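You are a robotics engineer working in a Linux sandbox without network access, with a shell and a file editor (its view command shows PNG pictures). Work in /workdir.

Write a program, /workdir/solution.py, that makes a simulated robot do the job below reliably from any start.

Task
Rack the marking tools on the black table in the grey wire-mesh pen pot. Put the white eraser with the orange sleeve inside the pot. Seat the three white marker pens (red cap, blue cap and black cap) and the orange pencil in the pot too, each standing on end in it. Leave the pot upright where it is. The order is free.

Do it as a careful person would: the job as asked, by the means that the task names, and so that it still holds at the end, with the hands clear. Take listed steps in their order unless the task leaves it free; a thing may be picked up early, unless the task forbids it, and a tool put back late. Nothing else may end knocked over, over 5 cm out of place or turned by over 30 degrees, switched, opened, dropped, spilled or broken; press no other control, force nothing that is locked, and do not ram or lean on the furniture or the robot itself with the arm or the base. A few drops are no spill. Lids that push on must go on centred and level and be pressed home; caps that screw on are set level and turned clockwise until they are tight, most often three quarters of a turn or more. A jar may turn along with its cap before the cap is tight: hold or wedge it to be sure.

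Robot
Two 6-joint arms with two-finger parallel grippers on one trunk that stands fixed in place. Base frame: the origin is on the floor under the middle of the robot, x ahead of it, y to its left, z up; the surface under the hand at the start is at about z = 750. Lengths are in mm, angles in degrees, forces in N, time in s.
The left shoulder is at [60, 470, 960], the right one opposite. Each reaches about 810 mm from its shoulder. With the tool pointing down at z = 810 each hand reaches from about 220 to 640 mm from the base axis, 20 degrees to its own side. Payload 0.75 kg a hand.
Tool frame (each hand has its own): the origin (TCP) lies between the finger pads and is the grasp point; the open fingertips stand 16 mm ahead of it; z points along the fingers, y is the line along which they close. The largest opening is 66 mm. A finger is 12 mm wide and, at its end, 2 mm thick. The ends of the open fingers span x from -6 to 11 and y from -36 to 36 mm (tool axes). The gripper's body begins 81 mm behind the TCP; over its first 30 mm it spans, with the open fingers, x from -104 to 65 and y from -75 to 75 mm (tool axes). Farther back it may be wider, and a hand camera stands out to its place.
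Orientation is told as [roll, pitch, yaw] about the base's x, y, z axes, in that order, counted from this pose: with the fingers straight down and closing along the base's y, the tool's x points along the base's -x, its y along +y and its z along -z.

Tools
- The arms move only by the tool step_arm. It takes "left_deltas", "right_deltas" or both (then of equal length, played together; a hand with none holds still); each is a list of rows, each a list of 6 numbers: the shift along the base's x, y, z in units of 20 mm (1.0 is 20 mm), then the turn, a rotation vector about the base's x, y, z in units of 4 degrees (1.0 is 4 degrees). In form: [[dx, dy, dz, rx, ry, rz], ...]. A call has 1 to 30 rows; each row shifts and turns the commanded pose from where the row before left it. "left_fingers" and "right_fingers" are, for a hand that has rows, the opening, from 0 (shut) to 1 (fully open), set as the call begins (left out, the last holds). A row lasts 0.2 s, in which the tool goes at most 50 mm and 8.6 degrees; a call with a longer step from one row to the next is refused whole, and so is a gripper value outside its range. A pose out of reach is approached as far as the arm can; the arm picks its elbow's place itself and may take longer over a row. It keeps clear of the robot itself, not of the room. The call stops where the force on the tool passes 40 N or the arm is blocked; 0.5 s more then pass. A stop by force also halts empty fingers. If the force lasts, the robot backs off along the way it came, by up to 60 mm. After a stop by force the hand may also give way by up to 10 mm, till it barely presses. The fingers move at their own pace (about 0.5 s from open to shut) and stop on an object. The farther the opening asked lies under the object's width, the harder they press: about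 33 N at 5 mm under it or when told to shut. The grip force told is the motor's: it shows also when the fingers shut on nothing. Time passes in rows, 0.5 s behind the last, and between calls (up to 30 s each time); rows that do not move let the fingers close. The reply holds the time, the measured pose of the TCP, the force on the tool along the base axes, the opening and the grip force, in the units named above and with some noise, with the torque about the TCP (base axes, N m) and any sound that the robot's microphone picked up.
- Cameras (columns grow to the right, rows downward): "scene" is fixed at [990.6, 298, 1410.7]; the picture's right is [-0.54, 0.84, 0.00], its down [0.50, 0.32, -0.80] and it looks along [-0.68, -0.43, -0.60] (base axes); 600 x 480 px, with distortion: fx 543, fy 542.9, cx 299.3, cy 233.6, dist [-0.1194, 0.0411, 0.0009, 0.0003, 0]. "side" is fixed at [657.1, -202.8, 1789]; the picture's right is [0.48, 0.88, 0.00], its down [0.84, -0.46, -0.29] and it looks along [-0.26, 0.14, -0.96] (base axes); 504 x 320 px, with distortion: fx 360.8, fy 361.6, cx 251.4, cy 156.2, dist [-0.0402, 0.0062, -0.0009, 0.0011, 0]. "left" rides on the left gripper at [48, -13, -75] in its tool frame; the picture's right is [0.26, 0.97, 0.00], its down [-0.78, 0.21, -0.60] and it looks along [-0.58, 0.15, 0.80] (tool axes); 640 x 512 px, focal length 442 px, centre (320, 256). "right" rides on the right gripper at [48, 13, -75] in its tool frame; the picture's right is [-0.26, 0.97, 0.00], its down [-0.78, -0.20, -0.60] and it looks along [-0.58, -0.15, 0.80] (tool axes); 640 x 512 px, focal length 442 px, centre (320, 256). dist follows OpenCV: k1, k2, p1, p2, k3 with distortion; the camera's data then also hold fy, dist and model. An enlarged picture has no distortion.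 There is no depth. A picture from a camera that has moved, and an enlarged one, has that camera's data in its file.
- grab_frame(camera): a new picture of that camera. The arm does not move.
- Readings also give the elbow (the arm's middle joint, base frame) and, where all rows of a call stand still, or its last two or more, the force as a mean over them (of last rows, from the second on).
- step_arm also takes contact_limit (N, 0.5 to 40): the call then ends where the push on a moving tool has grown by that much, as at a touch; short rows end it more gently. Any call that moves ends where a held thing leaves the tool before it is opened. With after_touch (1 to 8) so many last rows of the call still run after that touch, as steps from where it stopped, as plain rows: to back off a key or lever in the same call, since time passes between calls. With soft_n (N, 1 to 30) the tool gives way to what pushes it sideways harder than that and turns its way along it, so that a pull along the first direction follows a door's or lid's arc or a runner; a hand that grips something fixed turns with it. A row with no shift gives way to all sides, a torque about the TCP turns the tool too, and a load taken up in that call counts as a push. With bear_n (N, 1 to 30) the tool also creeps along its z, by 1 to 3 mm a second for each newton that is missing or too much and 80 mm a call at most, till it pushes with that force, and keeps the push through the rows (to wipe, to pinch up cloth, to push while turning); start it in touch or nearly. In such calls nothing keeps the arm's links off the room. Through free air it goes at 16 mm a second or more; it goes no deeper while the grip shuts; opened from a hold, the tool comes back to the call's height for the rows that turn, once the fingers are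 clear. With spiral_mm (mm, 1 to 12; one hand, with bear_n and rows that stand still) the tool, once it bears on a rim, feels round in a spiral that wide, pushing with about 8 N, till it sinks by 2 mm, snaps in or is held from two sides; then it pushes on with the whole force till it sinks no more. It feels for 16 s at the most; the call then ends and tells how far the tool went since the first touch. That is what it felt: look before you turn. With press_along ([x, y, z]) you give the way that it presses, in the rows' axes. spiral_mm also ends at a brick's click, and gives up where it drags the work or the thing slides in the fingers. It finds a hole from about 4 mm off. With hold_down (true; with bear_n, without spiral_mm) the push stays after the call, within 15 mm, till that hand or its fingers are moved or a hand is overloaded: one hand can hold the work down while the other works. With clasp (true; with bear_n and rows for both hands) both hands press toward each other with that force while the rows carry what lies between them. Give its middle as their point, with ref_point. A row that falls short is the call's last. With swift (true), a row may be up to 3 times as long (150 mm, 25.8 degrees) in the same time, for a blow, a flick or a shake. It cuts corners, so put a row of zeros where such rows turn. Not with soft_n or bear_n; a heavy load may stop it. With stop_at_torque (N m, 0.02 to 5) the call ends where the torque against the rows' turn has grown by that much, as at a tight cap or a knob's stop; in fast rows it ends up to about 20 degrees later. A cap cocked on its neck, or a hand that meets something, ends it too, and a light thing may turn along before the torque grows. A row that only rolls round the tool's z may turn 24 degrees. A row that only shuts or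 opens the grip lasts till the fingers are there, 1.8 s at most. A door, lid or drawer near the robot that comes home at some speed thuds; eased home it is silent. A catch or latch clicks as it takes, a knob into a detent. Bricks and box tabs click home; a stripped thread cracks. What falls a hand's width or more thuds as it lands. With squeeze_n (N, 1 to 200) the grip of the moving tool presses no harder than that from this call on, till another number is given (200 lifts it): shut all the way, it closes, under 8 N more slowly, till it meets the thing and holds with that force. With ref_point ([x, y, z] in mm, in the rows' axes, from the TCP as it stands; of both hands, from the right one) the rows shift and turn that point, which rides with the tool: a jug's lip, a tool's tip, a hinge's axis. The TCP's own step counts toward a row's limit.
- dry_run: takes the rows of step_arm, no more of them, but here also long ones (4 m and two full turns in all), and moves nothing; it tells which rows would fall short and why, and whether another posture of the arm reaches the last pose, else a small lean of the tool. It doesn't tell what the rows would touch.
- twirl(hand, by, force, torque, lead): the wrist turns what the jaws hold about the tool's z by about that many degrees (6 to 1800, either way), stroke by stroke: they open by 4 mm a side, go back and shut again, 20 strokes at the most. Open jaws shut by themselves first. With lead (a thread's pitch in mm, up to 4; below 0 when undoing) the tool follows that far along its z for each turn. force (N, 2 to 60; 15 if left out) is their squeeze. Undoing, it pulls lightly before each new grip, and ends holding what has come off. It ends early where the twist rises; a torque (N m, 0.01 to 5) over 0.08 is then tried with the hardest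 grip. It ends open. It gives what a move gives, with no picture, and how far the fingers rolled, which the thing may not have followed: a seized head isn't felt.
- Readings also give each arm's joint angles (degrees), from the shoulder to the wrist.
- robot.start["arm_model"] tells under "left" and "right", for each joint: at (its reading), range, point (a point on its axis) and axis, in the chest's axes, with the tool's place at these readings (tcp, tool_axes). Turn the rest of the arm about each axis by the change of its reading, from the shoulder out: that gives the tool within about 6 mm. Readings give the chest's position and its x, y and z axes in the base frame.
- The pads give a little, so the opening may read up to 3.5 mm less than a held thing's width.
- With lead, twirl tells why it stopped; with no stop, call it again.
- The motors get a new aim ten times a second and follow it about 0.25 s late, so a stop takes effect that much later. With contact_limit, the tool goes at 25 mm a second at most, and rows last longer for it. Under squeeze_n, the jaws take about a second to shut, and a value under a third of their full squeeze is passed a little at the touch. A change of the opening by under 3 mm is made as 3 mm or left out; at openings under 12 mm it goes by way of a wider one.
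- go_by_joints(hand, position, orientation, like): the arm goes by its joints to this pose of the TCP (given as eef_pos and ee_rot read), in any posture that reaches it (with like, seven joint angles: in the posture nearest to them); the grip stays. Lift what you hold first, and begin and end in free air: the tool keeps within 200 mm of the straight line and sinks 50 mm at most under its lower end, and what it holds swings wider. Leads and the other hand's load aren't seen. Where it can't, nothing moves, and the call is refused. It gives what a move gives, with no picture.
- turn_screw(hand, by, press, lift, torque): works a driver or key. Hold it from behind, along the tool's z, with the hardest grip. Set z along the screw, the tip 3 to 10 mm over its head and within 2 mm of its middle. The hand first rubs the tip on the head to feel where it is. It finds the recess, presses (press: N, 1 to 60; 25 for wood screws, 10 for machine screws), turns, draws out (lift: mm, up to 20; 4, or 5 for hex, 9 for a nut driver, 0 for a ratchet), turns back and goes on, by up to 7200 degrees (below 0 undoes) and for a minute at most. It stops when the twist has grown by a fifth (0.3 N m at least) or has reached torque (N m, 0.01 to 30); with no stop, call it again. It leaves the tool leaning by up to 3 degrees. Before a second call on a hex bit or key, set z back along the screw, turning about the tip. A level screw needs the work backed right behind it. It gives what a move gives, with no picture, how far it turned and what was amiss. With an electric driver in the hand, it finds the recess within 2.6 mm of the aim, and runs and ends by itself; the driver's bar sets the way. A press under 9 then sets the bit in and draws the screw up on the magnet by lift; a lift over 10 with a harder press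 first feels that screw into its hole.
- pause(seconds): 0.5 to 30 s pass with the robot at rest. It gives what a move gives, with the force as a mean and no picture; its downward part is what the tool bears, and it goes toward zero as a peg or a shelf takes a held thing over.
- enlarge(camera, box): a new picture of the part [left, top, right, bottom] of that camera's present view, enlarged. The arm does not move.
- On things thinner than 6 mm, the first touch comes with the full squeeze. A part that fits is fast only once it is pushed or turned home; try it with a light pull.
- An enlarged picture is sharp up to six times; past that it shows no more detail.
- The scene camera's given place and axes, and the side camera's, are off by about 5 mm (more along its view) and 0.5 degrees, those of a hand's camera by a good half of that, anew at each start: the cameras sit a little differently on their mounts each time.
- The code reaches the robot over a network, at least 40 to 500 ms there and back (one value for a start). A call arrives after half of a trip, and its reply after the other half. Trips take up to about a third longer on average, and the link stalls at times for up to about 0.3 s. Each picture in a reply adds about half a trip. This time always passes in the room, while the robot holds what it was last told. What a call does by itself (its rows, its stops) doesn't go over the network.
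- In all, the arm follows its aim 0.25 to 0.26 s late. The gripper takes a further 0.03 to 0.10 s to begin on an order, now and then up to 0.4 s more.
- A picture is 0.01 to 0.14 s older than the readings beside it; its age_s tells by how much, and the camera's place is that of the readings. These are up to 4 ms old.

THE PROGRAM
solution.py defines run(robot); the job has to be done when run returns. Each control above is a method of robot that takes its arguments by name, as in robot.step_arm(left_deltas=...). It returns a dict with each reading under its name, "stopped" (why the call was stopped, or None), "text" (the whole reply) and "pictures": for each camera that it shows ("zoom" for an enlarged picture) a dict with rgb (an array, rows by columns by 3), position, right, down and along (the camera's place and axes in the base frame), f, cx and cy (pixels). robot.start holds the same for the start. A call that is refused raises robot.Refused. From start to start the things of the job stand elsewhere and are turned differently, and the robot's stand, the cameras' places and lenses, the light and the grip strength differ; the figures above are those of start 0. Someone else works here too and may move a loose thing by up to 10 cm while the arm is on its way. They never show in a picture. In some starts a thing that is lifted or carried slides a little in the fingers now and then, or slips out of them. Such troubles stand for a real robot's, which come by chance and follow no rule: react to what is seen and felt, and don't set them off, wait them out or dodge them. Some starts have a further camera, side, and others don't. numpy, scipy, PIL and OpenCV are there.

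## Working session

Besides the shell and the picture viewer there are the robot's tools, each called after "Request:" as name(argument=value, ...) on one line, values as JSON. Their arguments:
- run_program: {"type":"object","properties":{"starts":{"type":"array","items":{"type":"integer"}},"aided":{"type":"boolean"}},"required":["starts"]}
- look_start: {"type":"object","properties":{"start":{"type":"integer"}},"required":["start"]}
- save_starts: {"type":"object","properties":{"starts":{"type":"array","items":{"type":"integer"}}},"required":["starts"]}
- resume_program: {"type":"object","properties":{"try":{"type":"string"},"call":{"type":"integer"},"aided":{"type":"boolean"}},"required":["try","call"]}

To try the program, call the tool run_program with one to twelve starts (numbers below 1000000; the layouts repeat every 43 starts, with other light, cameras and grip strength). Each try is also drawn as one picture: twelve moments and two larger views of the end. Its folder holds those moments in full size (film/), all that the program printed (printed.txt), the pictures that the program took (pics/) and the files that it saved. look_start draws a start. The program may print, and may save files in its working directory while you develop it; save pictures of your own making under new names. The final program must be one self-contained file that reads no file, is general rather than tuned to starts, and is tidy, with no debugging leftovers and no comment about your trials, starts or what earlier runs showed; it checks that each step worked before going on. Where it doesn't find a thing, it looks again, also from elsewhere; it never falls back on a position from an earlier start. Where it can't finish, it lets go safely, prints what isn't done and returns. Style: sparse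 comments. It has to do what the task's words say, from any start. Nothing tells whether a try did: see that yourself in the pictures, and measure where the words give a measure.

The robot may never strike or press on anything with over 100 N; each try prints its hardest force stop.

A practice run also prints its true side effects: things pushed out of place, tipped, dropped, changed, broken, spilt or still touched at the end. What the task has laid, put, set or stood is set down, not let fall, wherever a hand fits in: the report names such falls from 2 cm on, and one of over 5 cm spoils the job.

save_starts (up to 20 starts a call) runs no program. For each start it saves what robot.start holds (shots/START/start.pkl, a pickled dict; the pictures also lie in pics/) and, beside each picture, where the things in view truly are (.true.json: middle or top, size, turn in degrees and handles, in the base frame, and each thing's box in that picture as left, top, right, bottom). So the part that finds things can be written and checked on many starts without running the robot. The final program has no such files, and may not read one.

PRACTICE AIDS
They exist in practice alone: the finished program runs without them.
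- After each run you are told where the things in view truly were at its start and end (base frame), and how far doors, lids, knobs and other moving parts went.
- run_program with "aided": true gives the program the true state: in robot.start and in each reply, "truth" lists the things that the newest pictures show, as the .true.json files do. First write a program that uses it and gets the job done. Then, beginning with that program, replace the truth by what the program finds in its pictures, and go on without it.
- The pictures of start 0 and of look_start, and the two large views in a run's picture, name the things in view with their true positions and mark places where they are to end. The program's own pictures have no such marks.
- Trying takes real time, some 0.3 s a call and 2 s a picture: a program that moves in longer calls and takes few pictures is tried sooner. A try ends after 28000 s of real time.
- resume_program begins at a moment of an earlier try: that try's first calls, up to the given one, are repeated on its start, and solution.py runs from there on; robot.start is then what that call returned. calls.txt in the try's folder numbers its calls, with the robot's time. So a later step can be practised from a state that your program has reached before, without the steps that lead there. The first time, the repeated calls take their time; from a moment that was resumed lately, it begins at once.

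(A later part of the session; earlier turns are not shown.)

```bash
cd /workdir/dev && cat f_belief.py g_arm.py z_debug.py x3.py build.sh brief.sh
```

```text
# ---------------------------------------------------------------- what is known

# Joint offsets, base shift, give of the joints under load, and the camera's seat on the hand.
ARM_DOUBT = np.r_[np.radians([0.7, 0.6, 0.6, 2.4, 2.4, 2.4]), 7, 7, 4, np.radians([0, 0.3, 0.3, 0.2, 0.2, 0]),
                  2.2, 2.2, 3.5, np.radians([0.25] * 3)]
ARM_FLEX = np.radians([0, 0, 0, 0.2, 0.15, 0])
ARM_SLACK = spread(0.8, 0.8, 1.0, 0.2, 0.2, 0.15)
CAMERA_DOUBT = spread(8, 8, 8, 0.7, 0.7, 0.7)


def on_table(name, reach, turn):
    return spread(reach, reach, 0.2, 0.1, 0.1, 0 if name == "pot" else turn)


class Belief:
    """One Gaussian over the errors of arms and cameras and over the poses of the things."""

    def __init__(self):
        sizes = {hand: len(ARM_DOUBT) for hand in HANDS}
        sizes.update(dict.fromkeys([hand + " slack" for hand in HANDS] + ["scene", "side"] + list(SHAPES), 6))
        ends = np.cumsum(list(sizes.values()))
        self.slot = {key: np.arange(end - size, end) for (key, size), end in zip(sizes.items(), ends)}
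        self.x, self.P = np.zeros(ends[-1]), np.zeros((ends[-1],) * 2)
        self.base, self.holder, self.q, self.mount = {}, {}, {}, {}
        for hand in HANDS:
            self.reset(hand, np.diag(ARM_DOUBT ** 2))
            self.reset(hand + " slack", ARM_SLACK)
        for camera in ("scene", "side"):
            self.reset(camera, CAMERA_DOUBT)

    def reset(self, key, cov):
        k = self.slot[key]
        self.x[k], self.P[k], self.P[:, k] = 0, 0, 0
        self.P[np.ix_(k, k)] = cov

    def loosen(self, key, cov):
        self.P[np.ix_(self.slot[key], self.slot[key])] += cov

    def arm_at(self, hand, reading):
        q = solve(hand, reading)
        if q is None:
            return
        keep = math.exp(-norm(q - self.q.get(hand, q)) / rad(40))
        k = self.slot[hand + " slack"]
        self.x[k] *= keep
        self.P[k] *= keep
        self.P[:, k] *= keep
        self.loosen(hand + " slack", (1 - keep ** 2) * ARM_SLACK)
        self.q[hand] = q

    def put(self, name, pose, cov, hand=None):
        """Starts a thing afresh: in the room, or in the tool frame of a hand."""
        self.base[name], self.holder[name] = pose, hand
        self.reset(name, cov)

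    def drop(self, name):
        self.base.pop(name, None)
        self.holder.pop(name, None)

    def bend(self, hand, q, x):
        k = x[self.slot[hand]]
        return k[:6] + (ARM_FLEX + k[9:15]) * loads(q)

    def tool(self, hand, x=None, q=None):
        """Where the tool truly is at these joint readings."""
        x, q = self.x if x is None else x, self.q[hand] if q is None else q
        slack = x[self.slot[hand + " slack"]]
        return chain(hand, q + self.bend(hand, q, x))[2].moved(x[self.slot[hand][6:9]] + slack[:3], slack[3:])

    def joints(self, hand, tool):
        """The joint readings at which the tool is truly there."""
        slack = self.x[self.slot[hand + " slack"]]
        q = solve(hand, tool.moved(-self.x[self.slot[hand][6:9]] - slack[:3], -slack[3:]))
        return None if q is None else q - self.bend(hand, q, self.x)

    def camera(self, view, x=None):
        x = self.x if x is None else x
        error = x[self.slot[view.camera][-6:]]
        if view.camera not in HANDS:
            return view.told.moved(error[:3], error[3:])
        return self.tool(view.camera, x) @ self.mount[view.camera] @ Pose(error[:3], rot_of(error[3:]))

    def own_pose(self, name, x=None):
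        d = (self.x if x is None else x)[self.slot[name]]
        return self.base[name].moved(d[:3], d[3:])

    def pose(self, name, x=None):
        hand = self.holder[name]
        return self.tool(hand, x) @ self.own_pose(name, x) if hand else self.own_pose(name, x)

    def balls(self, skip=()):
        return {name: placed(SHAPES[name].balls, self.pose(name)) for name in self.base
                if name != "pot" and name not in skip}

    def apparent(self, view, names):
        """The slots that bear on these things in this view, and their poses in it as those change."""
        carriers = {view.camera} | {self.holder[name] for name in names if self.holder[name]}
        keys = sorted(carriers) + [hand + " slack" for hand in HANDS if hand in carriers] + list(names)
        k = np.concatenate([self.slot[key] for key in keys])
        k = k[np.diag(self.P)[k] > 0]

        def place(d):
            x = self.x.copy()
            x[k] += d
            back = view.pose @ self.camera(view, x).inv()
            return [back @ self.pose(name, x) for name in names]

        return k, place

    def doubt(self, view, name):
        """The covariance of a thing's pose as this view would show it."""
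        k, place = self.apparent(view, [name])
        here = place(np.zeros(len(k)))[0]
        J = np.array([place(1e-4 * e)[0].minus(here) for e in np.eye(len(k))]).T / 1e-4
        return J @ self.P[np.ix_(k, k)] @ J.T

    def learn(self, view, found, limit=40):
        """Takes in the things found in a view, unless that strains what is known beyond the limit."""
        k, place = self.apparent(view, list(found))
        before = self.P[np.ix_(k, k)]
        d, after, strain = fit([(view, name) for name in found], place, before, (3, 4, 2.5), list(found.values()))
        if strain > limit:
            return False
        scale = np.sqrt(np.diag(before))
        gain = np.linalg.solve(before / np.outer(scale, scale), self.P[k] / scale[:, None]).T / scale
        self.x += gain @ d
        self.P -= gain @ (before - after) @ gain.T
        self.P = (self.P + self.P.T) / 2
        view.pose = self.camera(view)
        return True


# ---------------------------------------------------------------- moving

SAG = np.radians([0, 1.05, 0.38, 0.43, 0.13, 0])
PLAY, PLAY_UNDER_LOAD = np.radians([0.14, 0.36, 0.37, 0.14, 0.17, 0.15]), np.radians([0, 0.59, 0, 0, 0, 0])
FULL_OPENING = 66.0


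class Setback(Exception):
    pass


def eased(count):
    t = np.arange(1, count + 1) / count
    return t * t * (3 - 2 * t)


def between(start, goal, lift, t):
    """A way between two postures, on which the shoulder rises by lift."""
    return start + t * t * (3 - 2 * t) * (goal - start) - vec(0, lift * math.sin(math.pi * t), 0, 0, 0, 0)


class Arms:
    """Drives the arms by their joints, allowing for their sag and for the friction that makes them lag."""

    def __init__(self, robot, belief):
        self.robot, self.belief = robot, belief
        self.read, self.opening, self.borne, self.adrift = {}, {}, {}, set(HANDS)
        self.trim = {hand: np.zeros(6) for hand in HANDS}
        self.note(robot.start)
        self.command = {hand: chain(hand, q - SAG * loads(q))[2] for hand, q in belief.q.items()}
        for hand in HANDS:
            belief.mount[hand] = self.read[hand].inv() @ View(robot.start["pictures"][hand], hand).told

    def note(self, reply):
        for hand in HANDS:
            R = Rotation.from_euler("xyz", reply[hand + "_ee_rot"], degrees=True).as_matrix() @ DOWN
            self.read[hand], self.opening[hand] = Pose(reply[hand + "_eef_pos"], R), reply[hand + "_gripper_width"]
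            self.borne[hand] = reply[hand + "_ft_force"][2]
            self.belief.arm_at(hand, self.read[hand])

    def jump(self, hand, q):
        """A free move by the robot's own planner, after which the commanded pose is known exactly."""
        tool, side = chain(hand, q)[2], -SIDE[hand]
        like = np.degrees([side * q[0], q[1], 0, q[2], side * q[3], q[4], side * q[5]])
        angles = Rotation.from_matrix(tool.R @ DOWN).as_euler("xyz", degrees=True)
        reply = self.robot.go_by_joints(hand=hand, position=tool.p.tolist(), orientation=angles.tolist(), like=like.tolist())
        self.note(reply)
        self.command[hand] = self.read[hand] if reply["stopped"] else tool
        if not reply["stopped"]:
            self.adrift.discard(hand)

    def send(self, hand, tools, opening=None):
        """Plays commanded poses; returns why the arm stopped, if it did."""
        rows, last = [], self.command[hand]
        for tool in tools:
            d = tool.minus(last)
            parts = int(max(norm(d[:3]) / 48, norm(d[3:]) / rad(8.4))) + 1
            rows += [(np.r_[d[:3] / 20, np.degrees(d[3:]) / 4] / parts).tolist()] * parts
            last = tool
        fingers = {} if opening is None else {hand + "_fingers": min(opening / FULL_OPENING, 1.0)}
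        for first in range(0, len(rows), 30):
            reply = self.robot.step_arm(**{hand + "_deltas": rows[first:first + 30]}, **fingers)
            self.note(reply)
            if reply["stopped"]:
                self.command[hand] = self.read[hand]
                self.adrift.add(hand)
                return reply["stopped"]
        self.command[hand] = last
        return None

    def follow(self, hand, path, opening=None):
        """Takes the joints along these readings, and trims later commands by how far they fall short."""
        q, aim, trim = self.belief.q[hand], solve(hand, self.command[hand]), self.trim[hand]
        lead = np.zeros(6) if aim is None else aim - q + SAG * loads(q) - trim
        tools = []
        for goal in path:
            play = PLAY + PLAY_UNDER_LOAD * np.abs(loads(goal))
            lead, q = np.clip(np.clip(lead, -play, play) + 15 * (goal - q), -play, play), goal
            tools.append(chain(hand, q - SAG * loads(q) + trim + lead)[2])
        stopped = self.send(hand, tools, opening)
        if not stopped:
            self.trim[hand] = np.clip(trim + 0.25 * np.clip(q - self.belief.q[hand], -rad(0.8), rad(0.8)), -rad(1.5), rad(1.5))
        return stopped

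    def swing(self, hand, goal, lift, slowness=1.0, opening=None):
        """Moves through the joints' own space; returns why it stopped, if it did."""
        q = self.belief.q[hand]
        tools = [chain(hand, between(q, goal, lift, t))[2] for t in np.linspace(0, 1, 9)]
        steps = np.array([b.minus(a) for a, b in zip(tools, tools[1:])])
        size = np.maximum(norm(steps[:, :3], axis=1) / 26, norm(steps[:, 3:], axis=1) / rad(5.5)).sum()
        return self.follow(hand, [between(q, goal, lift, t) for t in eased(int(slowness * size) + 3)], opening)

    def line(self, hand, goal, pace=12.0):
        """Moves the tool straight to a true pose; returns why it stopped, if it did."""
        start = self.belief.tool(hand)
        d = goal.minus(start)
        count = int(max(norm(d[:3]), 150 * norm(d[3:])) / pace) + 2
        path = [self.belief.joints(hand, start.toward(goal, t)) for t in eased(count)]
        if any(q is None for q in path):
            raise Setback(f"the {hand} arm can't go straight there")
        return self.follow(hand, path)

    def go(self, hand, goal, within=4.0, points=((0, 0, 10),), pace=12.0):
        """Moves straight and corrects until these points of the tool frame are near their goals; returns the miss."""
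        miss = math.inf
        for attempt in range(5):
            stopped = self.line(hand, goal, pace / (1 + attempt))
            if stopped and "force" not in stopped:
                raise Setback(f"the {hand} arm stopped: {stopped}")
            off = self.belief.tool(hand)(points) - goal(points)
            before, miss = miss, norm(off * (1, 1, 0.6), axis=1).max()
            high = off[:, 2].min()
            held_up = high > 4 and self.borne[hand] > 15 or high > 7 and attempt > 1 and miss > 0.7 * before
            if miss < within or held_up and not stopped:
                break
        return miss

    def touch_down(self, hand, goal):
        """Sinks the last millimetres in small steps, until the table bears the fingers, and then eases off."""
        self.line(hand, goal.moved(3.5 * UP), 3)
        touch = max(10, self.borne[hand] + 3.5)
        for height in (1.5, -0.5, -2.5, -4.5):
            before = self.command[hand]
            if self.belief.tool(hand).p[2] < goal.p[2] - 2 or self.line(hand, goal.moved(height * UP), 3):
                break
            if self.borne[hand] > touch:
                self.send(hand, [before])
                break

    def rest(self, hand):
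        self.send(hand, [self.command[hand]] * 4)

    def grip(self, hand, opening):
        """A stop by force halts the fingers too, so the order is then given again."""
        for _ in range(3):
            if not self.send(hand, [self.command[hand]] * 4, opening):
                break
        return self.opening[hand]



import sys, pickle, copy, time, traceback
np.set_printoptions(precision=1, suppress=True, linewidth=220, legacy='1.25')
import builtins, io
OUT = io.StringIO()
def print(*a):
    if a and isinstance(a[0], (ArithmeticError, ValueError, cv2.error)): builtins.print(traceback.format_exc(), file=OUT)
    builtins.print(*a, file=OUT)
KIND = {'pot': 'pen pot', 'eraser': 'eraser', 'pencil': 'orange pencil'}
class Spy:
    def __init__(s, robot):
        s.robot, s.start, s.Refused = robot, robot.start, robot.Refused
        s.n, s.t, s.truth, s.pic, s.log, s.npic = 0, 0, robot.start.get('truth', []), None, [], 0
    def __getattr__(s, name):
        def call(**k):
            o = getattr(s.robot, name)(**k); s.n += 1; s.t = o.get('t', s.t); s.truth = o.get('truth', s.truth)
            if o.get('pictures'):
                (c, p), = list(o['pictures'].items())[:1]; s.npic += 1; s.pic = (s.n, c, {a: b for a, b in p.items() if a != 'rgb'})
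            if o.get('stopped'): print(f'[{s.n}] STOP', o['stopped'])
            extra = [l for l in o['text'].split('\n') if any(w in l.lower() for w in ('sound', 'thud', 'click', 'heard', 'slid', 'left the'))]
            if extra: print(f'[{s.n}] TEXT', extra)
            if 'left_eef_pos' in o: s.last = o
            return o
        return call
def true_of(spy, name, pose):
    c = [t for t in spy.truth if t['name'] == KIND.get(name, 'marker pen')]
    mid = pose.p + (49 * UP if name == 'pot' else 0)
    return min(c, key=lambda t: norm(t['centre'] - mid)) if c else None
def tell(spy, belief, name, P=None):
    P = P or belief.pose(name); t = true_of(spy, name, P)
    if t is None: return f'{name[:3]}@{P.p.round()}' + (f' lean {math.degrees(math.acos(min(1, abs(P.R[2, 0])))):.0f}' if abs(P.R[2, 0]) > .1 else '')
    e = P.p + (49 * UP if name == 'pot' else 0) - t['centre']
    s = f'{name[:3]}{e}'
    if name != 'pot' and (t.get('tilt') or abs(P.R[2, 0]) > .1):
        a = P.R[:, 0] * np.sign(P.R[2, 0]); s += f' az{math.degrees(heading(a)):.0f} el{math.degrees(math.asin(min(1, a[2]))):.0f} (T yaw{t.get("yaw"):.0f} tilt{t.get("tilt")} z{t.get("foot_top_z")[0]:.0f})'
    return s
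def plain(o):
    if isinstance(o, Pose): return ('pose', o.p.copy(), o.R.copy())
    if isinstance(o, dict): return {k: plain(v) for k, v in o.items()}
    return copy.deepcopy(o)
def run(robot):
    spy = Spy(robot); job = Job(spy); B = job.belief; G = globals()
    def hook(obj, name, after=None, before=None):
        f = obj[name] if isinstance(obj, dict) else getattr(obj, name)
        def g(*a, **k):
            if before: before(*a, **k)
            r = f(*a, **k)
            if after: after(r, *a, **k)
            return r
        if isinstance(obj, dict): obj[name] = g
        else: setattr(obj, name, g)
    def snap(r, camera, *a, **k):
        if r is not None:
            r.call = spy.pic[0]
            spy.log.append(dict(pic=spy.pic, npic=spy.npic, camera=camera, belief=plain({k: getattr(B, k) for k in ('x', 'P', 'base', 'holder', 'q', 'mount')}),
                                opening=dict(job.arms.opening), truth=spy.truth, racked=list(job.racked), facing=dict(job.eyes.facing)))
    hook(job.eyes, 'view', snap)
    def seen(r, view, *a, **k):
        if a and a[0] and (a[0] == ["eraser"] or "eraser" not in a[0]) and sys._getframe(2).f_code.co_name == "observe": return
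        print(f'[{view.call}] t={spy.t:.0f} {view.camera}:', '; '.join(tell(spy, B, n) + f' m{Trace(view, n, B.pose(n)).match():.2f}' for n in sorted(r)))
    hook(job.eyes, 'observe', seen)
    hook(job.eyes, 'discover', lambda r, views, names, *a: print(f'[{views[0].call}] discover', '; '.join(tell(spy, B, n) if n in B.base else n + ' NOT FOUND' for n in names)))
    def pursued(r, views, name, guesses, *a, **k):
        print(f'[{views[0].call}] pursue n={len(guesses)} score {r[0]:.2f}', tell(spy, B, name, r[1]), 'moved', (r[1].p - guesses[0].p), f'{math.degrees(norm(turn_between(r[1].R[:, 0], guesses[0].R[:, 0]))):.0f}deg',
              ' '.join(f'{v.camera[:2]}:{Trace(v, name, r[1]).match():.2f}/{Trace(v, name, r[1]).in_sight():.1f}' for v in views))
    hook(G, 'pursue', pursued)
    hook(job.arms, 'go', lambda r, hand, goal, *a, **k: print(f'[{spy.n}] go {goal.p.round()} miss {r:.1f} off {B.tool(hand).p - goal.p} w {job.arms.opening[hand]} F {spy.last.get(hand + "_ft_force")}'))
    hook(job.arms, 'touch_down', lambda r, hand, goal: print(f'[{spy.n}] touch {B.tool(hand).p[2] - goal.p[2]:.1f} Fz {job.arms.borne[hand]}'))
    hook(job.arms, 'grip', lambda r, hand, w: print(f'[{spy.n}] grip {w:.0f} -> {r} tool {B.tool(hand).p} lowest {placed(finger_points(r), B.tool(hand))[:, 2].min():.1f}'))
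    hook(job, 'travel', lambda r, hand, goal, *a, **k: print(f'[{spy.n}] travel {hand} {np.degrees(goal).round()} err {np.degrees(np.abs(B.q[hand] - goal)).max():.1f}'))
    hook(job, 'advance', before=lambda name, *a: print('=====', name))
    hook(job, 'recover', before=lambda: print('!!!!! RECOVER', spy.n))
    def grasped(r, self, *a):
        hand, g = r
        if not g: return print('plan none')
        T = g.tool(B.pose(g.name))
        print(f'plan {hand} cost {self.cost:.1f} {g.goal} slant {math.degrees(slant_of(g.name, g.grip)):.0f} tool {T.p.round()} az {math.degrees(heading(-T.R[:, 0])):.0f} cpu {time.process_time() - t0:.0f}')
    hook(Planner, 'grasp', grasped)
    def lowering(hand, name, P, top):
        f, t = ends(name, P.pose); o = B.pose('pot').p + 4 * UP if P.goal == 'pot' else 0
        print(f'lower {P.goal} cost {P.cost:.1f} foot {f - o} top {t - o} az {math.degrees(heading(P.tool(B.own_pose(name)).R[:, 2])):.0f}')
    hook(job, 'lower', before=lowering)
    def reviewed(r, hand, *a):
        tp = true_of(spy, 'pot', B.pose('pot'))
        for t in spy.truth if tp else ():
            d = np.array(t['centre'], float) - tp['centre']
            if norm(d[:2]) < 60: print('   TRUE', t['name'], d if t is not tp else t['centre'], 'yaw', t['yaw'], 'tilt', t['tilt'], t['foot_top_z'])
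    hook(job, 'rack', reviewed); hook(job.eyes, 'strays', lambda r, v: print('strays', r))
    moves = []
    hook(job.arms, 'send', lambda r, hand, tools, *a, **k: moves.append((spy.n, hand, [solve(hand, t) for t in tools], B.q[hand].copy(), r, job.held(hand), spy.last.get(hand + '_ft_force'))))
    hook(job.arms, 'jump', lambda r, hand, q: (moves.append((spy.n, hand, [q], B.q[hand].copy(), 'jump', None, None)), print(f'[{spy.n}] jump', hand)))
    hook(job.eyes, 'lay', lambda r, name, pose, *a: print('lay', name, pose.p))
    if 'extra' in G: extra(job, spy, hook)
    t0 = time.process_time()
    try: job.run()
    except Exception: print(traceback.format_exc())
    print('cpu', round(time.process_time() - t0), 'calls', spy.n, 'pictures', len(spy.log), 'attempts', job.attempts)
    for h in HANDS: k = B.x[B.slot[h]]; print(h, np.degrees(k[:6]), k[6:9], k[15:18], 'sd', np.sqrt(np.diag(B.P))[B.slot[h]][15:18])
    for c in job.eyes.fixed: k = B.x[B.slot[c]]; print(c, k[:3], np.degrees(k[3:]))
    open('dbg.txt', 'w').write(OUT.getvalue())
    builtins.print(' | '.join(l[:70] for l in OUT.getvalue().split('\n') if l.startswith(('the ', 'there ', 'something', 'Not ', 'The ', 'Traceback', 'cpu')) or 'TEXT' in l)[-700:])
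    pickle.dump(spy.log, open('log.pkl', 'wb')); pickle.dump(moves, open('moves.pkl', 'wb'))
def extra(job, spy, hook):
    del job.eyes.fixed['side']
    job.parked = {hand: job.eyes.parking(hand) for hand in HANDS}
#!/bin/bash
cd /workdir/dev; cat [a-k]_*.py > ../solution.py
if [ "$1" != final ]; then cat z_debug.py "$@" >> ../solution.py; fi
python3 -m py_compile ../solution.py && wc -l ../solution.py
#!/bin/bash
# brief.sh run : key events only
grep -vE '^\[[0-9]+\] (t=|go |travel|pursue)|^lay |^   TRUE|^(left|right|scene|side) ' /workdir/runs/$1/dbg.txt | cut -c1-${2:-150}
```

```bash
cd /workdir/dev && cat i_plan.py
```

```text
# ---------------------------------------------------------------- planning

STAND_FRONT, STAND_TOP = 178, 845
AZIMUTHS = np.radians(np.arange(-165, 181, 15))
SAFE_LOW, SAFE_HIGH = vec(305, -400), vec(590, 300)


class Room:
    """What the hands have to keep clear of."""

    def __init__(self, belief, skip=(), bumps=()):
        self.pot = belief.pose("pot").p if "pot" in belief.base else None
        self.balls = np.vstack([*belief.balls(skip).values(), *bumps, (0, 0, 0, 1.0)])

    def gap(self, balls, table=True):
        (x, y, z), r = balls[:, :3].T, balls[:, 3]
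        gaps = [np.maximum(x - STAND_FRONT, z - STAND_TOP), np.maximum(np.hypot(x - 60, np.abs(y) - 470) - 100, z - 1000),
                (cdist(balls[:, :3], self.balls[:, :3]) - self.balls[:, 3]).min(1)]
        if table:
            gaps.append(z - TABLE)
        if self.pot is not None:
            gaps.append(wall_gap(x - self.pot[0], y - self.pot[1], z))
        return float((np.min(gaps, 0) - r).min())

    def veiled(self, eye, points):
        """The share of these points on the table that the eye sees only through the pot."""
        if self.pot is None or not len(points):
            return 0.0
        t = np.linspace(0, POT.height / (eye[2] - TABLE), 12)[:, None, None]
        return (norm((points + t * (eye - points) - self.pot)[..., :2], axis=2) < POT.radius + 5).any(0).mean()

    def arm_gap(self, hand, q, tool, carried=None):
        balls = [finger_balls(FULL_OPENING), body_balls(hand)] + ([] if carried is None else [carried])
        return self.gap(np.vstack([placed(np.vstack(balls), tool), link_balls(hand, q)]))


def wall_gap(x, y, z):
    across = np.hypot(x, y) - (POT.radius + POT.inner) / 2
    return np.hypot(across, np.maximum(z - TABLE - POT.height + 1.7, 0)) - 1.8


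def route(belief, hand, goal, room, carried=None):
    """How far the shoulder has to rise on the way to a posture."""
    start, ts = belief.q[hand], np.linspace(0, 1, 25)
    best = (-math.inf, 0)
    for lift in np.radians([0, 5, 10, 16, 24, 34, 46]):
        path = [between(start, goal, lift, t) for t in ts]
        gaps = np.array([room.arm_gap(hand, q, belief.tool(hand, q=q), carried) for q in path])
        wanted = np.minimum(35, np.minimum(gaps[0] - 4 + 150 * ts, gaps[-1] - 4 + 150 * (1 - ts)))
        best = max(best, (min((gaps - wanted).min(), 0), -lift))
        if best[0] >= 0:
            break
    return -best[1]


def viewpoint(belief, hand, target, azimuth, tilt, distance, rolled=False, watched=()):
    """The posture nearest to the wished one from which the hand's camera sees a target past the fingers."""
    best, room = (math.inf, None), Room(belief)
    for turn in np.radians([0, 20, -20, 45, -45, 75, -75, 110, -110, 150, -150]):
        for more in np.radians([0, 15, -20, 30, 45]):
            for farther in (0, 50, 110, 190):
                R = pointing(azimuth + turn, tilt + more) @ rot_z(math.pi * rolled)
                ray = vec(48, 0, -75) + (distance + farther) * vec(-0.4, 0, 0.92)
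                tool = Pose(target - R @ ray, R)
                q = belief.joints(hand, tool)
                cost = abs(turn) + 1.5 * abs(more) + farther / 120 + awkwardness(q)
                cost += 4 * room.veiled(tool(vec(48, 0, -75)), watched)
                if cost < best[0] and room.arm_gap(hand, q, tool) > 45:
                    best = (cost, q)
    return best[1]


def grip_width(name, grip):
    return 2 * float(SHAPES[name].half @ np.abs(grip.R[1]))


def squared(name, grip):
    """The grip as the closing fingers leave it: centred and flat against the pads."""
    k = 1 + np.argmax(np.abs(grip.R[1, 1:]))
    turn = turn_between(grip.R[:, k] * np.sign(grip.R[1, k]), vec(0, 1, 0))
    turned = Pose(PINCH, rot_of(turn)) @ grip.moved(-PINCH)
    return Pose(turned.p * (1, 0, 1), turned.R)


def foot_of(name, grip):
    """The free end of a held thing and the direction from it to the fingers, in the tool frame."""
    back = grip.R[:, 0] * -math.copysign(1, grip.p @ grip.R[:, 0])
    return grip.p - back * SHAPES[name].length / 2, back


def slant_of(name, grip):
    back = foot_of(name, grip)[1]
    return math.atan2(back[0], -back[2])


class Grasp:
    """The pose of a thing in the tool frame as the fingers reach it, and where it is to go next."""

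    def __init__(self, name, grip, cost, goal, opening=None):
        self.name, self.grip, self.cost, self.goal = name, grip, cost, goal
        self.width = grip_width(name, squared(name, grip))
        self.opening = opening or self.width + 16

    def tool(self, pose):
        return pose @ self.grip.inv()


def side_grasp(name, pose, cost, goal, end, tilt, inset, rolled=False, lean=0, skew=0):
    """The tool points along a lying thing, or skew to it, with its fingertips on the table at inset from one end."""
    along = -end * unit(pose.R[:, 0] * (1, 1, 0))
    across, ahead, sine = np.cross(UP, along), bearing(heading(along) + rad(skew)), math.sin(rad(skew))
    width, height = 2 * SHAPES[name].half @ np.abs(across @ pose.R), 2 * (pose.p[2] - TABLE)
    rear = height * (1 if name == "eraser" else 0.75) * math.tan(rad(tilt + (20 if rolled else 13)))
    front = 11 * math.cos(rad(tilt))
    opening = (width + 16 - max(abs(skew) / 7, abs(lean) / 3) + (rear + front) * abs(sine)) / math.cos(rad(skew))
    rise = (opening + width) / 2 * math.sin(rad(abs(lean))) / (0.45 * height)
    leaning = rot_of(ahead * rad(lean))
    R = leaning @ pointing(heading(ahead), rad(tilt)) @ rot_z(math.pi * rolled)
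    spot = pose.p - along * (SHAPES[name].length / 2 - inset) + across * sine * (rear - front) / 2
    tool = Pose(spot - R @ vec(-3 if rolled else 8, 0, 16), R)
    tool = tool.moved(leaning[:, 2] * (TABLE - placed(finger_points(opening), tool)[:, 2].min()) / leaning[2, 2])
    holds = rise < (1.5 if name == "eraser" else 1) and opening <= FULL_OPENING
    return Grasp(name, tool.inv() @ pose, cost + 1.5 * rise ** 3 + (skew / 30) ** 2 if holds else math.inf, goal, opening)


def top_grip(pose, way, tilt, rolled):
    """The tool takes the standing eraser from above, across its thin side."""
    R = pointing(heading(way * pose.R[:, 1]), rad(tilt)) @ rot_z(math.pi * rolled)
    return Pose(pose.p + (Eraser.half[0] - 9) * UP - R @ vec(2.5, 0, 16), R).inv() @ pose


def onward_grasps(name, pose):
    """Grasps by one end, from which a thing goes into the pot or, if it is the lying eraser, onto its end."""
    if on_end(pose):
        return [Grasp(name, top_grip(pose, way, tilt, rolled), 0.3 * rolled, "pot")
                for way in (1, -1) for tilt in (16, 8, 23, 0, 31, 40) for rolled in (False, True)]
    if name == "eraser":
        return [side_grasp(name, pose, abs(tilt - 42) / 30, "stand", end, tilt, 9)
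                for end in (1, -1) for tilt in (42, 48, 35)]
    return [side_grasp(name, pose, abs(tilt - 40) / 60, "pot", end, tilt, 22 if name == "pencil" and end > 0 else 13)
            for end in (1, -1) for tilt in (40, 47, 32, 24)]


def relay_grasps(name, pose, tilts=(0, 12, 24, 36, 47), leans=(0, 8), skews=(0, 20)):
    """Grasps that serve only to lay a thing down in a handier place."""
    if on_end(pose):
        return [Grasp(name, top_grip(pose, way, tilt, rolled), tilt / 60, "stand")
                for way in (1, -1) for tilt in tilts for rolled in (False, True)]
    middle = SHAPES[name].length / 2
    leans, skews = ({sign * angle for angle in angles for sign in (1, -1)} for angles in (leans, skews))
    ways = itertools.product((1, -1), tilts, (middle, 0.3 * middle + 2), (False, True), leans, skews)
    return [side_grasp(name, pose, 0.3 * rolled + 0.4 * (inset < middle) + abs(tilt - 12) / 80, "lay", end, tilt, inset, rolled, lean, skew)
            for end, tilt, inset, rolled, lean, skew in ways if abs(skew) < 2 * inset]


class Placing:
    """Where a held thing is set down, the line along which it comes, and how far it keeps aside while it passes the rim."""

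    def __init__(self, cost=math.inf, pose=None, way=UP, goal="pot", aside=0 * UP):
        self.cost, self.pose, self.way, self.goal, self.aside = cost, pose, way, goal, aside

    def tool(self, grip, height=0.0):
        return (self.pose @ grip.inv()).moved(self.way * height / self.way[2] + self.aside * (height > 60))


def line_gaps(room, feet, leans, radius):
    """The room about pens that stand at these places from the pot's middle, with these slopes."""
    near = room.balls[norm(room.balls[:, :2] - room.pot[:2], axis=1) < 70] - (*room.pot[:2], FLOOR, 0)
    gap = POT.inner - radius - np.maximum(norm(feet, axis=1), norm(feet + leans * (POT.height - POT.floor), axis=1))
    feet, ways = np.c_[feet, 0 * gap], unit(np.c_[leans + 0 * feet, 0 * gap + 1])
    for ball in near:
        gap = np.minimum(gap, norm(np.cross(ball[:3] - feet, ways), axis=1) - ball[3] - radius)
    return gap


def free_lines(name, room, later):
    """Feet on the pot's floor and directions along which a pen goes in, with their costs."""
    r, depth = SHAPES[name].radius, POT.height - POT.floor
    spots = grid(32.5, 2.5)
    upright = line_gaps(room, spots, 0, r)
    spots = spots[(upright > min(upright.max() - 2, -6)) & (norm(spots, axis=1) < POT.inner - r - 0.5)]
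    leans = np.array([(0, 0)] + [math.tan(rad(lean)) * bearing(rad(a))[:2] for lean in (4, 8, 12, 16) for a in range(0, 360, 30)])
    cost = np.zeros(len(spots))
    if later:
        others = grid(25, 5)
        others = others[norm(others, axis=1) < 26]
        kept = np.minimum(line_gaps(room, others, 0, 9), (cdist(spots, others) - 18) / 3)
        if later > 1:
            kept = np.minimum(np.minimum(kept[:, :, None], kept[:, None]), (cdist(others, others) - 18) / 3).max(2)
        cost = 0.2 * np.maximum(5.5 - kept.max(1), 0) ** 2
    feet, cost, leans = np.repeat(spots, len(leans), 0), np.repeat(cost, len(leans)), np.tile(leans, (len(spots), 1))
    gap, steep, top = line_gaps(room, feet, leans, r), norm(leans, axis=1), feet + leans * depth
    ahead = (top * unit(leans)).sum(1)
    topple = np.sqrt(np.maximum(ahead ** 2 + (POT.inner - r) ** 2 - (top ** 2).sum(1), 0)) - ahead
    if name == "pencil":
        cost += np.where(steep > 0.1, 0.06 * topple + 1 - ahead / (norm(top, axis=1) + 1), 3)
    else:
        cost += np.where(steep > 0.1, 1 + 0.06 * topple, 8 * steep)
    cost += 0.25 * np.maximum(5.5 - gap, 0) ** 2
    if later:
        shoulder = min(SHOULDER.values(), key=lambda s: norm(s - room.pot))
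        cost += 0.04 * (25 - feet @ unit(unit((room.pot - shoulder)[:2]) + (0.5, 0)))
    order = np.argsort(cost)
    kinds = np.c_[np.round(feet / 7.5), np.round(top / 12)][order]
    order = order[np.sort(np.unique(kinds, axis=0, return_index=True)[1])][:120]
    return [(cost[k] - cost.min(), vec(*(feet[k] + room.pot[:2]), FLOOR), unit(np.r_[leans[k], 1]))
            for k in order if gap[k] > min(gap.max() - 2, 0.5)]


class Planner:
    """Chooses grasps and placings for one thing, as the room stands now."""

    def __init__(self, eyes, name, bumps):
        self.belief, self.name, self.room = eyes.belief, name, Room(eyes.belief, [name], bumps)
        self.bare, self.clear, self.known = eyes.bare, eyes.clear, {}
        later = sum("marker" in other and other not in eyes.racked and other != name for other in TOOLS)
        self.lines = None if name == "eraser" else free_lines(name, self.room, later)

    def hand_cost(self, hand, tool, opening, way=UP, rises=(0, 25, 60)):
        """Awkwardness and closeness to other things, in a pose and on the way down to it."""
        tools = [tool.moved(rise * way) for rise in rises]
        joints, cost = [], 0.0
        for raised in tools:
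            joints.append(self.belief.joints(hand, raised))
            cost += awkwardness(joints[-1]) * 1.4 / len(rises)
            if cost == math.inf:
                return cost
        fingers = finger_points(opening)
        roomy = 6 if norm((tool.p - self.room.pot)[:2]) < 50 else 12
        for raised, q in zip(tools, joints):
            tips = self.room.gap(placed(fingers, raised), table=False)
            body = self.room.gap(np.vstack([placed(body_balls(hand), raised), link_balls(hand, q)])) if tips > 1.5 else 0
            if body < 6:
                return math.inf
            cost += max(0, 1 - tips / roomy) + max(0, 1 - body / 20)
        low = placed(fingers, tool)
        low = low[low[:, 2] < TABLE + 9]
        return cost + (3 * max(0, 1 - self.clear(low).min() / 8) if len(low) else 0)

    def eraser_into_pot(self, hand, grip):
        """The eraser stays upright while the fingers take it as far down as they fit."""
        opening = grip_width("eraser", grip) + 5
        foot, back = foot_of("eraser", grip)
        R = pointing(0, slant_of("eraser", grip)) @ rot_z(math.pi)
        R = rot_of(turn_between(R @ back, UP)) @ R
        points = placed(np.vstack([finger_points(opening), placed(Eraser.balls, grip)]), Pose(-R @ foot, R))
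        options = {}
        for x, y in grid(24, 1.5)[np.abs(grid(24, 1.5)[:, 1]) < 5]:
            for drop in range(0, 43, 3):
                across, z = np.hypot(points[:, 0] + x, points[:, 1] + y), points[:, 2] + FLOOR + drop
                gap = (np.where((across > POT.inner) & (z < TABLE + POT.height), -9, wall_gap(across, 0, z)) - points[:, 3]).min()
                if gap > 1.6:
                    cost = drop / 4 + 0.25 * max(4 - gap, 0) ** 2 + (20 - abs(x)) / 25
                    options.setdefault((x // 8, drop // 9), []).append((cost, x, y, drop))
        best = Placing()
        for cost, x, y, drop in sorted(map(min, options.values())):
            slope = np.clip(R[0, 2] / R[2, 2], (-17 - x) / POT.height, (17 - x) / POT.height)
            for azimuth in AZIMUTHS if best.pose is None else ():
                tool = Pose(self.room.pot * (1, 1, 0), rot_z(azimuth)) @ Pose(vec(x, y, FLOOR + drop) - R @ foot, R)
                way = unit(slope * bearing(azimuth) + UP)
                total = cost + self.hand_cost(hand, tool, opening, way, (0, 15, 135))
                swept = np.vstack([placed(Eraser.balls, (tool @ grip).moved(rise * way)) for rise in (0, 60)])
                if total < best.cost and depths(swept, self.room.balls).max() < -1:
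                    best = Placing(total, tool @ grip, way)
        return best

    def pen_into_pot(self, hand, grip):
        foot, back = foot_of(self.name, grip)
        options = []
        for azimuth in AZIMUTHS:
            R = pointing(azimuth, slant_of(self.name, grip)) @ rot_z(math.pi)
            if min(awkwardness(self.belief.joints(hand, Pose(self.room.pot + 60 * UP + x * bearing(azimuth) - R @ foot, R)))
                   for x in (0, -25)) < 3:
                options += [(cost + drop / 6, R, spot + way * drop, way) for cost, spot, way in self.lines for drop in (0, 7, 14)]
        best = Placing()
        for cost, R, spot, way in sorted(options, key=lambda entry: entry[0]):
            if cost > best.cost - 0.1:
                break
            R = rot_of(turn_between(R @ back, way)) @ R
            tool = Pose(spot - R @ foot, R)
            cost += self.hand_cost(hand, tool, grip_width(self.name, grip) + 8, way, (0, 25, 150))
            if cost < best.cost:
                shifts = grid(8, 1)
                gaps = line_gaps(self.room, (spot - self.room.pot)[:2] + shifts, way[:2] / way[2], SHAPES[self.name].radius)
                aside = shifts[np.argmax(np.minimum(gaps, 11) - 0.1 * norm(shifts, axis=1))]
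                best = Placing(cost, tool @ grip, way, aside=np.r_[aside, 0])
        return best

    def onto_table(self, hand, grip, goal):
        """A bare spot from which the thing is easily taken further, lying or standing."""
        name, slant = self.name, slant_of(self.name, grip)
        if goal == "stand":
            R = pointing(0, slant) @ rot_z(math.pi)
        else:
            R = pointing(0, -slant % math.pi - math.pi / 2)
        rest = resting(name, Pose(R=R @ grip.R))
        if name != "eraser":
            rest = Pose(rest.p, rot_of(turn_between(R @ grip.R[:, 0], rest.R[:, 0])) @ R @ grip.R)
        opening = grip_width(name, grip) + 10
        rest = rest.moved(UP * max(0, TABLE - 1 - placed(finger_points(opening), rest @ grip.inv())[:, 2].min()))
        spots = grid(420, 30) + (450, 0)
        spots = spots[((spots > SAFE_LOW) & (spots < SAFE_HIGH)).all(1)]
        options, here = [], self.belief.pose(name).p
        for azimuth in AZIMUTHS:
            balls = placed(SHAPES[name].balls, Pose(R=rot_z(azimuth) @ rest.R))[:, :2] + spots[:, None]
            others = cdist(balls.reshape(-1, 2), self.room.balls[:, :2]).min(1).reshape(len(spots), -1) - 9
            margin = np.min([self.bare(balls), others, norm(balls - self.room.pot[:2], axis=2) - POT.radius - 15,
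                             (balls - SAFE_LOW).min(2) + 40, (SAFE_HIGH - balls).min(2) + 40], (0, 2)) - SHAPES[name].radius
            cost = 2.5 * np.maximum(1 - margin / 45, 0) + norm(spots - here[:2], axis=1) / 400
            options += [(c, azimuth, *spot) for c, spot in zip(cost[margin > 14], spots[margin > 14])]
        best, nexts = Placing(), onward_grasps(name, resting(name, rest))
        least = min(grasp.cost + self.onward_cost(taker, grasp, True) for taker in HANDS for grasp in nexts)
        tried = 0
        for cost, azimuth, x, y in sorted(options):
            if cost + least > best.cost - 0.5 - tried / 100 or least == math.inf:
                break
            pose = Pose((x, y, 0), rot_z(azimuth)) @ rest
            cost += self.hand_cost(hand, pose @ grip.inv(), opening)
            if cost < best.cost:
                tried += 1
                cost += self.best_grasp(resting(name, pose), nexts, best.cost - cost, rough=True)[0]
                if cost < best.cost:
                    best = Placing(cost, pose, UP, goal)
        return best

    def placing(self, hand, grip, goal):
        if goal != "pot":
            return self.onto_table(hand, grip, goal)
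        return self.eraser_into_pot(hand, grip) if self.name == "eraser" else self.pen_into_pot(hand, grip)

    def onward_cost(self, hand, grasp, rough):
        grip = squared(self.name, grasp.grip)
        if grasp.goal != "pot" and rough:
            distances = {side: norm(self.room.pot - SHOULDER[side]) for side in HANDS}
            return 1 + min((distances[hand] - min(distances.values())) / 25, 2)
        if grasp.goal != "pot":
            return self.placing(hand, grip, grasp.goal).cost
        key = (hand, *np.round(foot_of(self.name, grip)[0]))
            self.known[key] = self.placing(hand, grip, "pot").cost

    def best_grasp(self, pose, grasps, bound=math.inf, rough=False, tries=8):
        options = [(grasp.cost + self.hand_cost(hand, grasp.tool(pose), grasp.opening), hand, grasp)
                   for hand in HANDS for grasp in grasps if grasp.cost < bound]
        best = (math.inf, None, None)
        for cost, hand, grasp in sorted(options, key=lambda entry: entry[0]):
            if cost >= min(best[0], bound) or tries <= 0 and best[1]:
                break
            turned = placed(SHAPES[self.name].balls, grasp.tool(pose) @ squared(self.name, grasp.grip))
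            if self.room.gap(turned, table=False) < min(self.room.gap(placed(SHAPES[self.name].balls, pose), table=False), 5) - 3:
                continue
            tries -= 1
            cost += self.onward_cost(hand, grasp, rough)
            if cost < best[0]:
                best = (cost, hand, grasp)
        return best

    def grasp(self, failed, relays):
        """The hand and the grasp, if any, that bring the thing into the pot most surely, shunning grasps that failed."""
        pose = self.belief.pose(self.name)

        def fresh(grasps):
            for grasp in grasps:
                tool = grasp.tool(pose)
                grasp.cost += 2 * sum(norm(tool.p - other.p) < 20 and norm(tool.minus(other)[3:]) < 0.5 for other in failed)
            return grasps

        direct = fresh(onward_grasps(self.name, pose))
        cost, hand, grasp = self.best_grasp(pose, direct, tries=2 if direct[0].goal != "pot" else 8)
        detour = 2.5 + 3 * relays
        for tolerable, angles in ((1, ()), (5, ((0, 8, 16, 24, 32, 40, 45, 49, 52), (0, 6, 12, 16), (0, 10, 20, 30, 38)))):
            if cost > detour + tolerable:
                other = self.best_grasp(pose, fresh(relay_grasps(self.name, pose, *angles)), cost - detour, tries=1)
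                if other[0] + detour < cost:
                    cost, hand, grasp = other[0] + detour, *other[1:]
        self.cost = cost
        return hand, grasp
```

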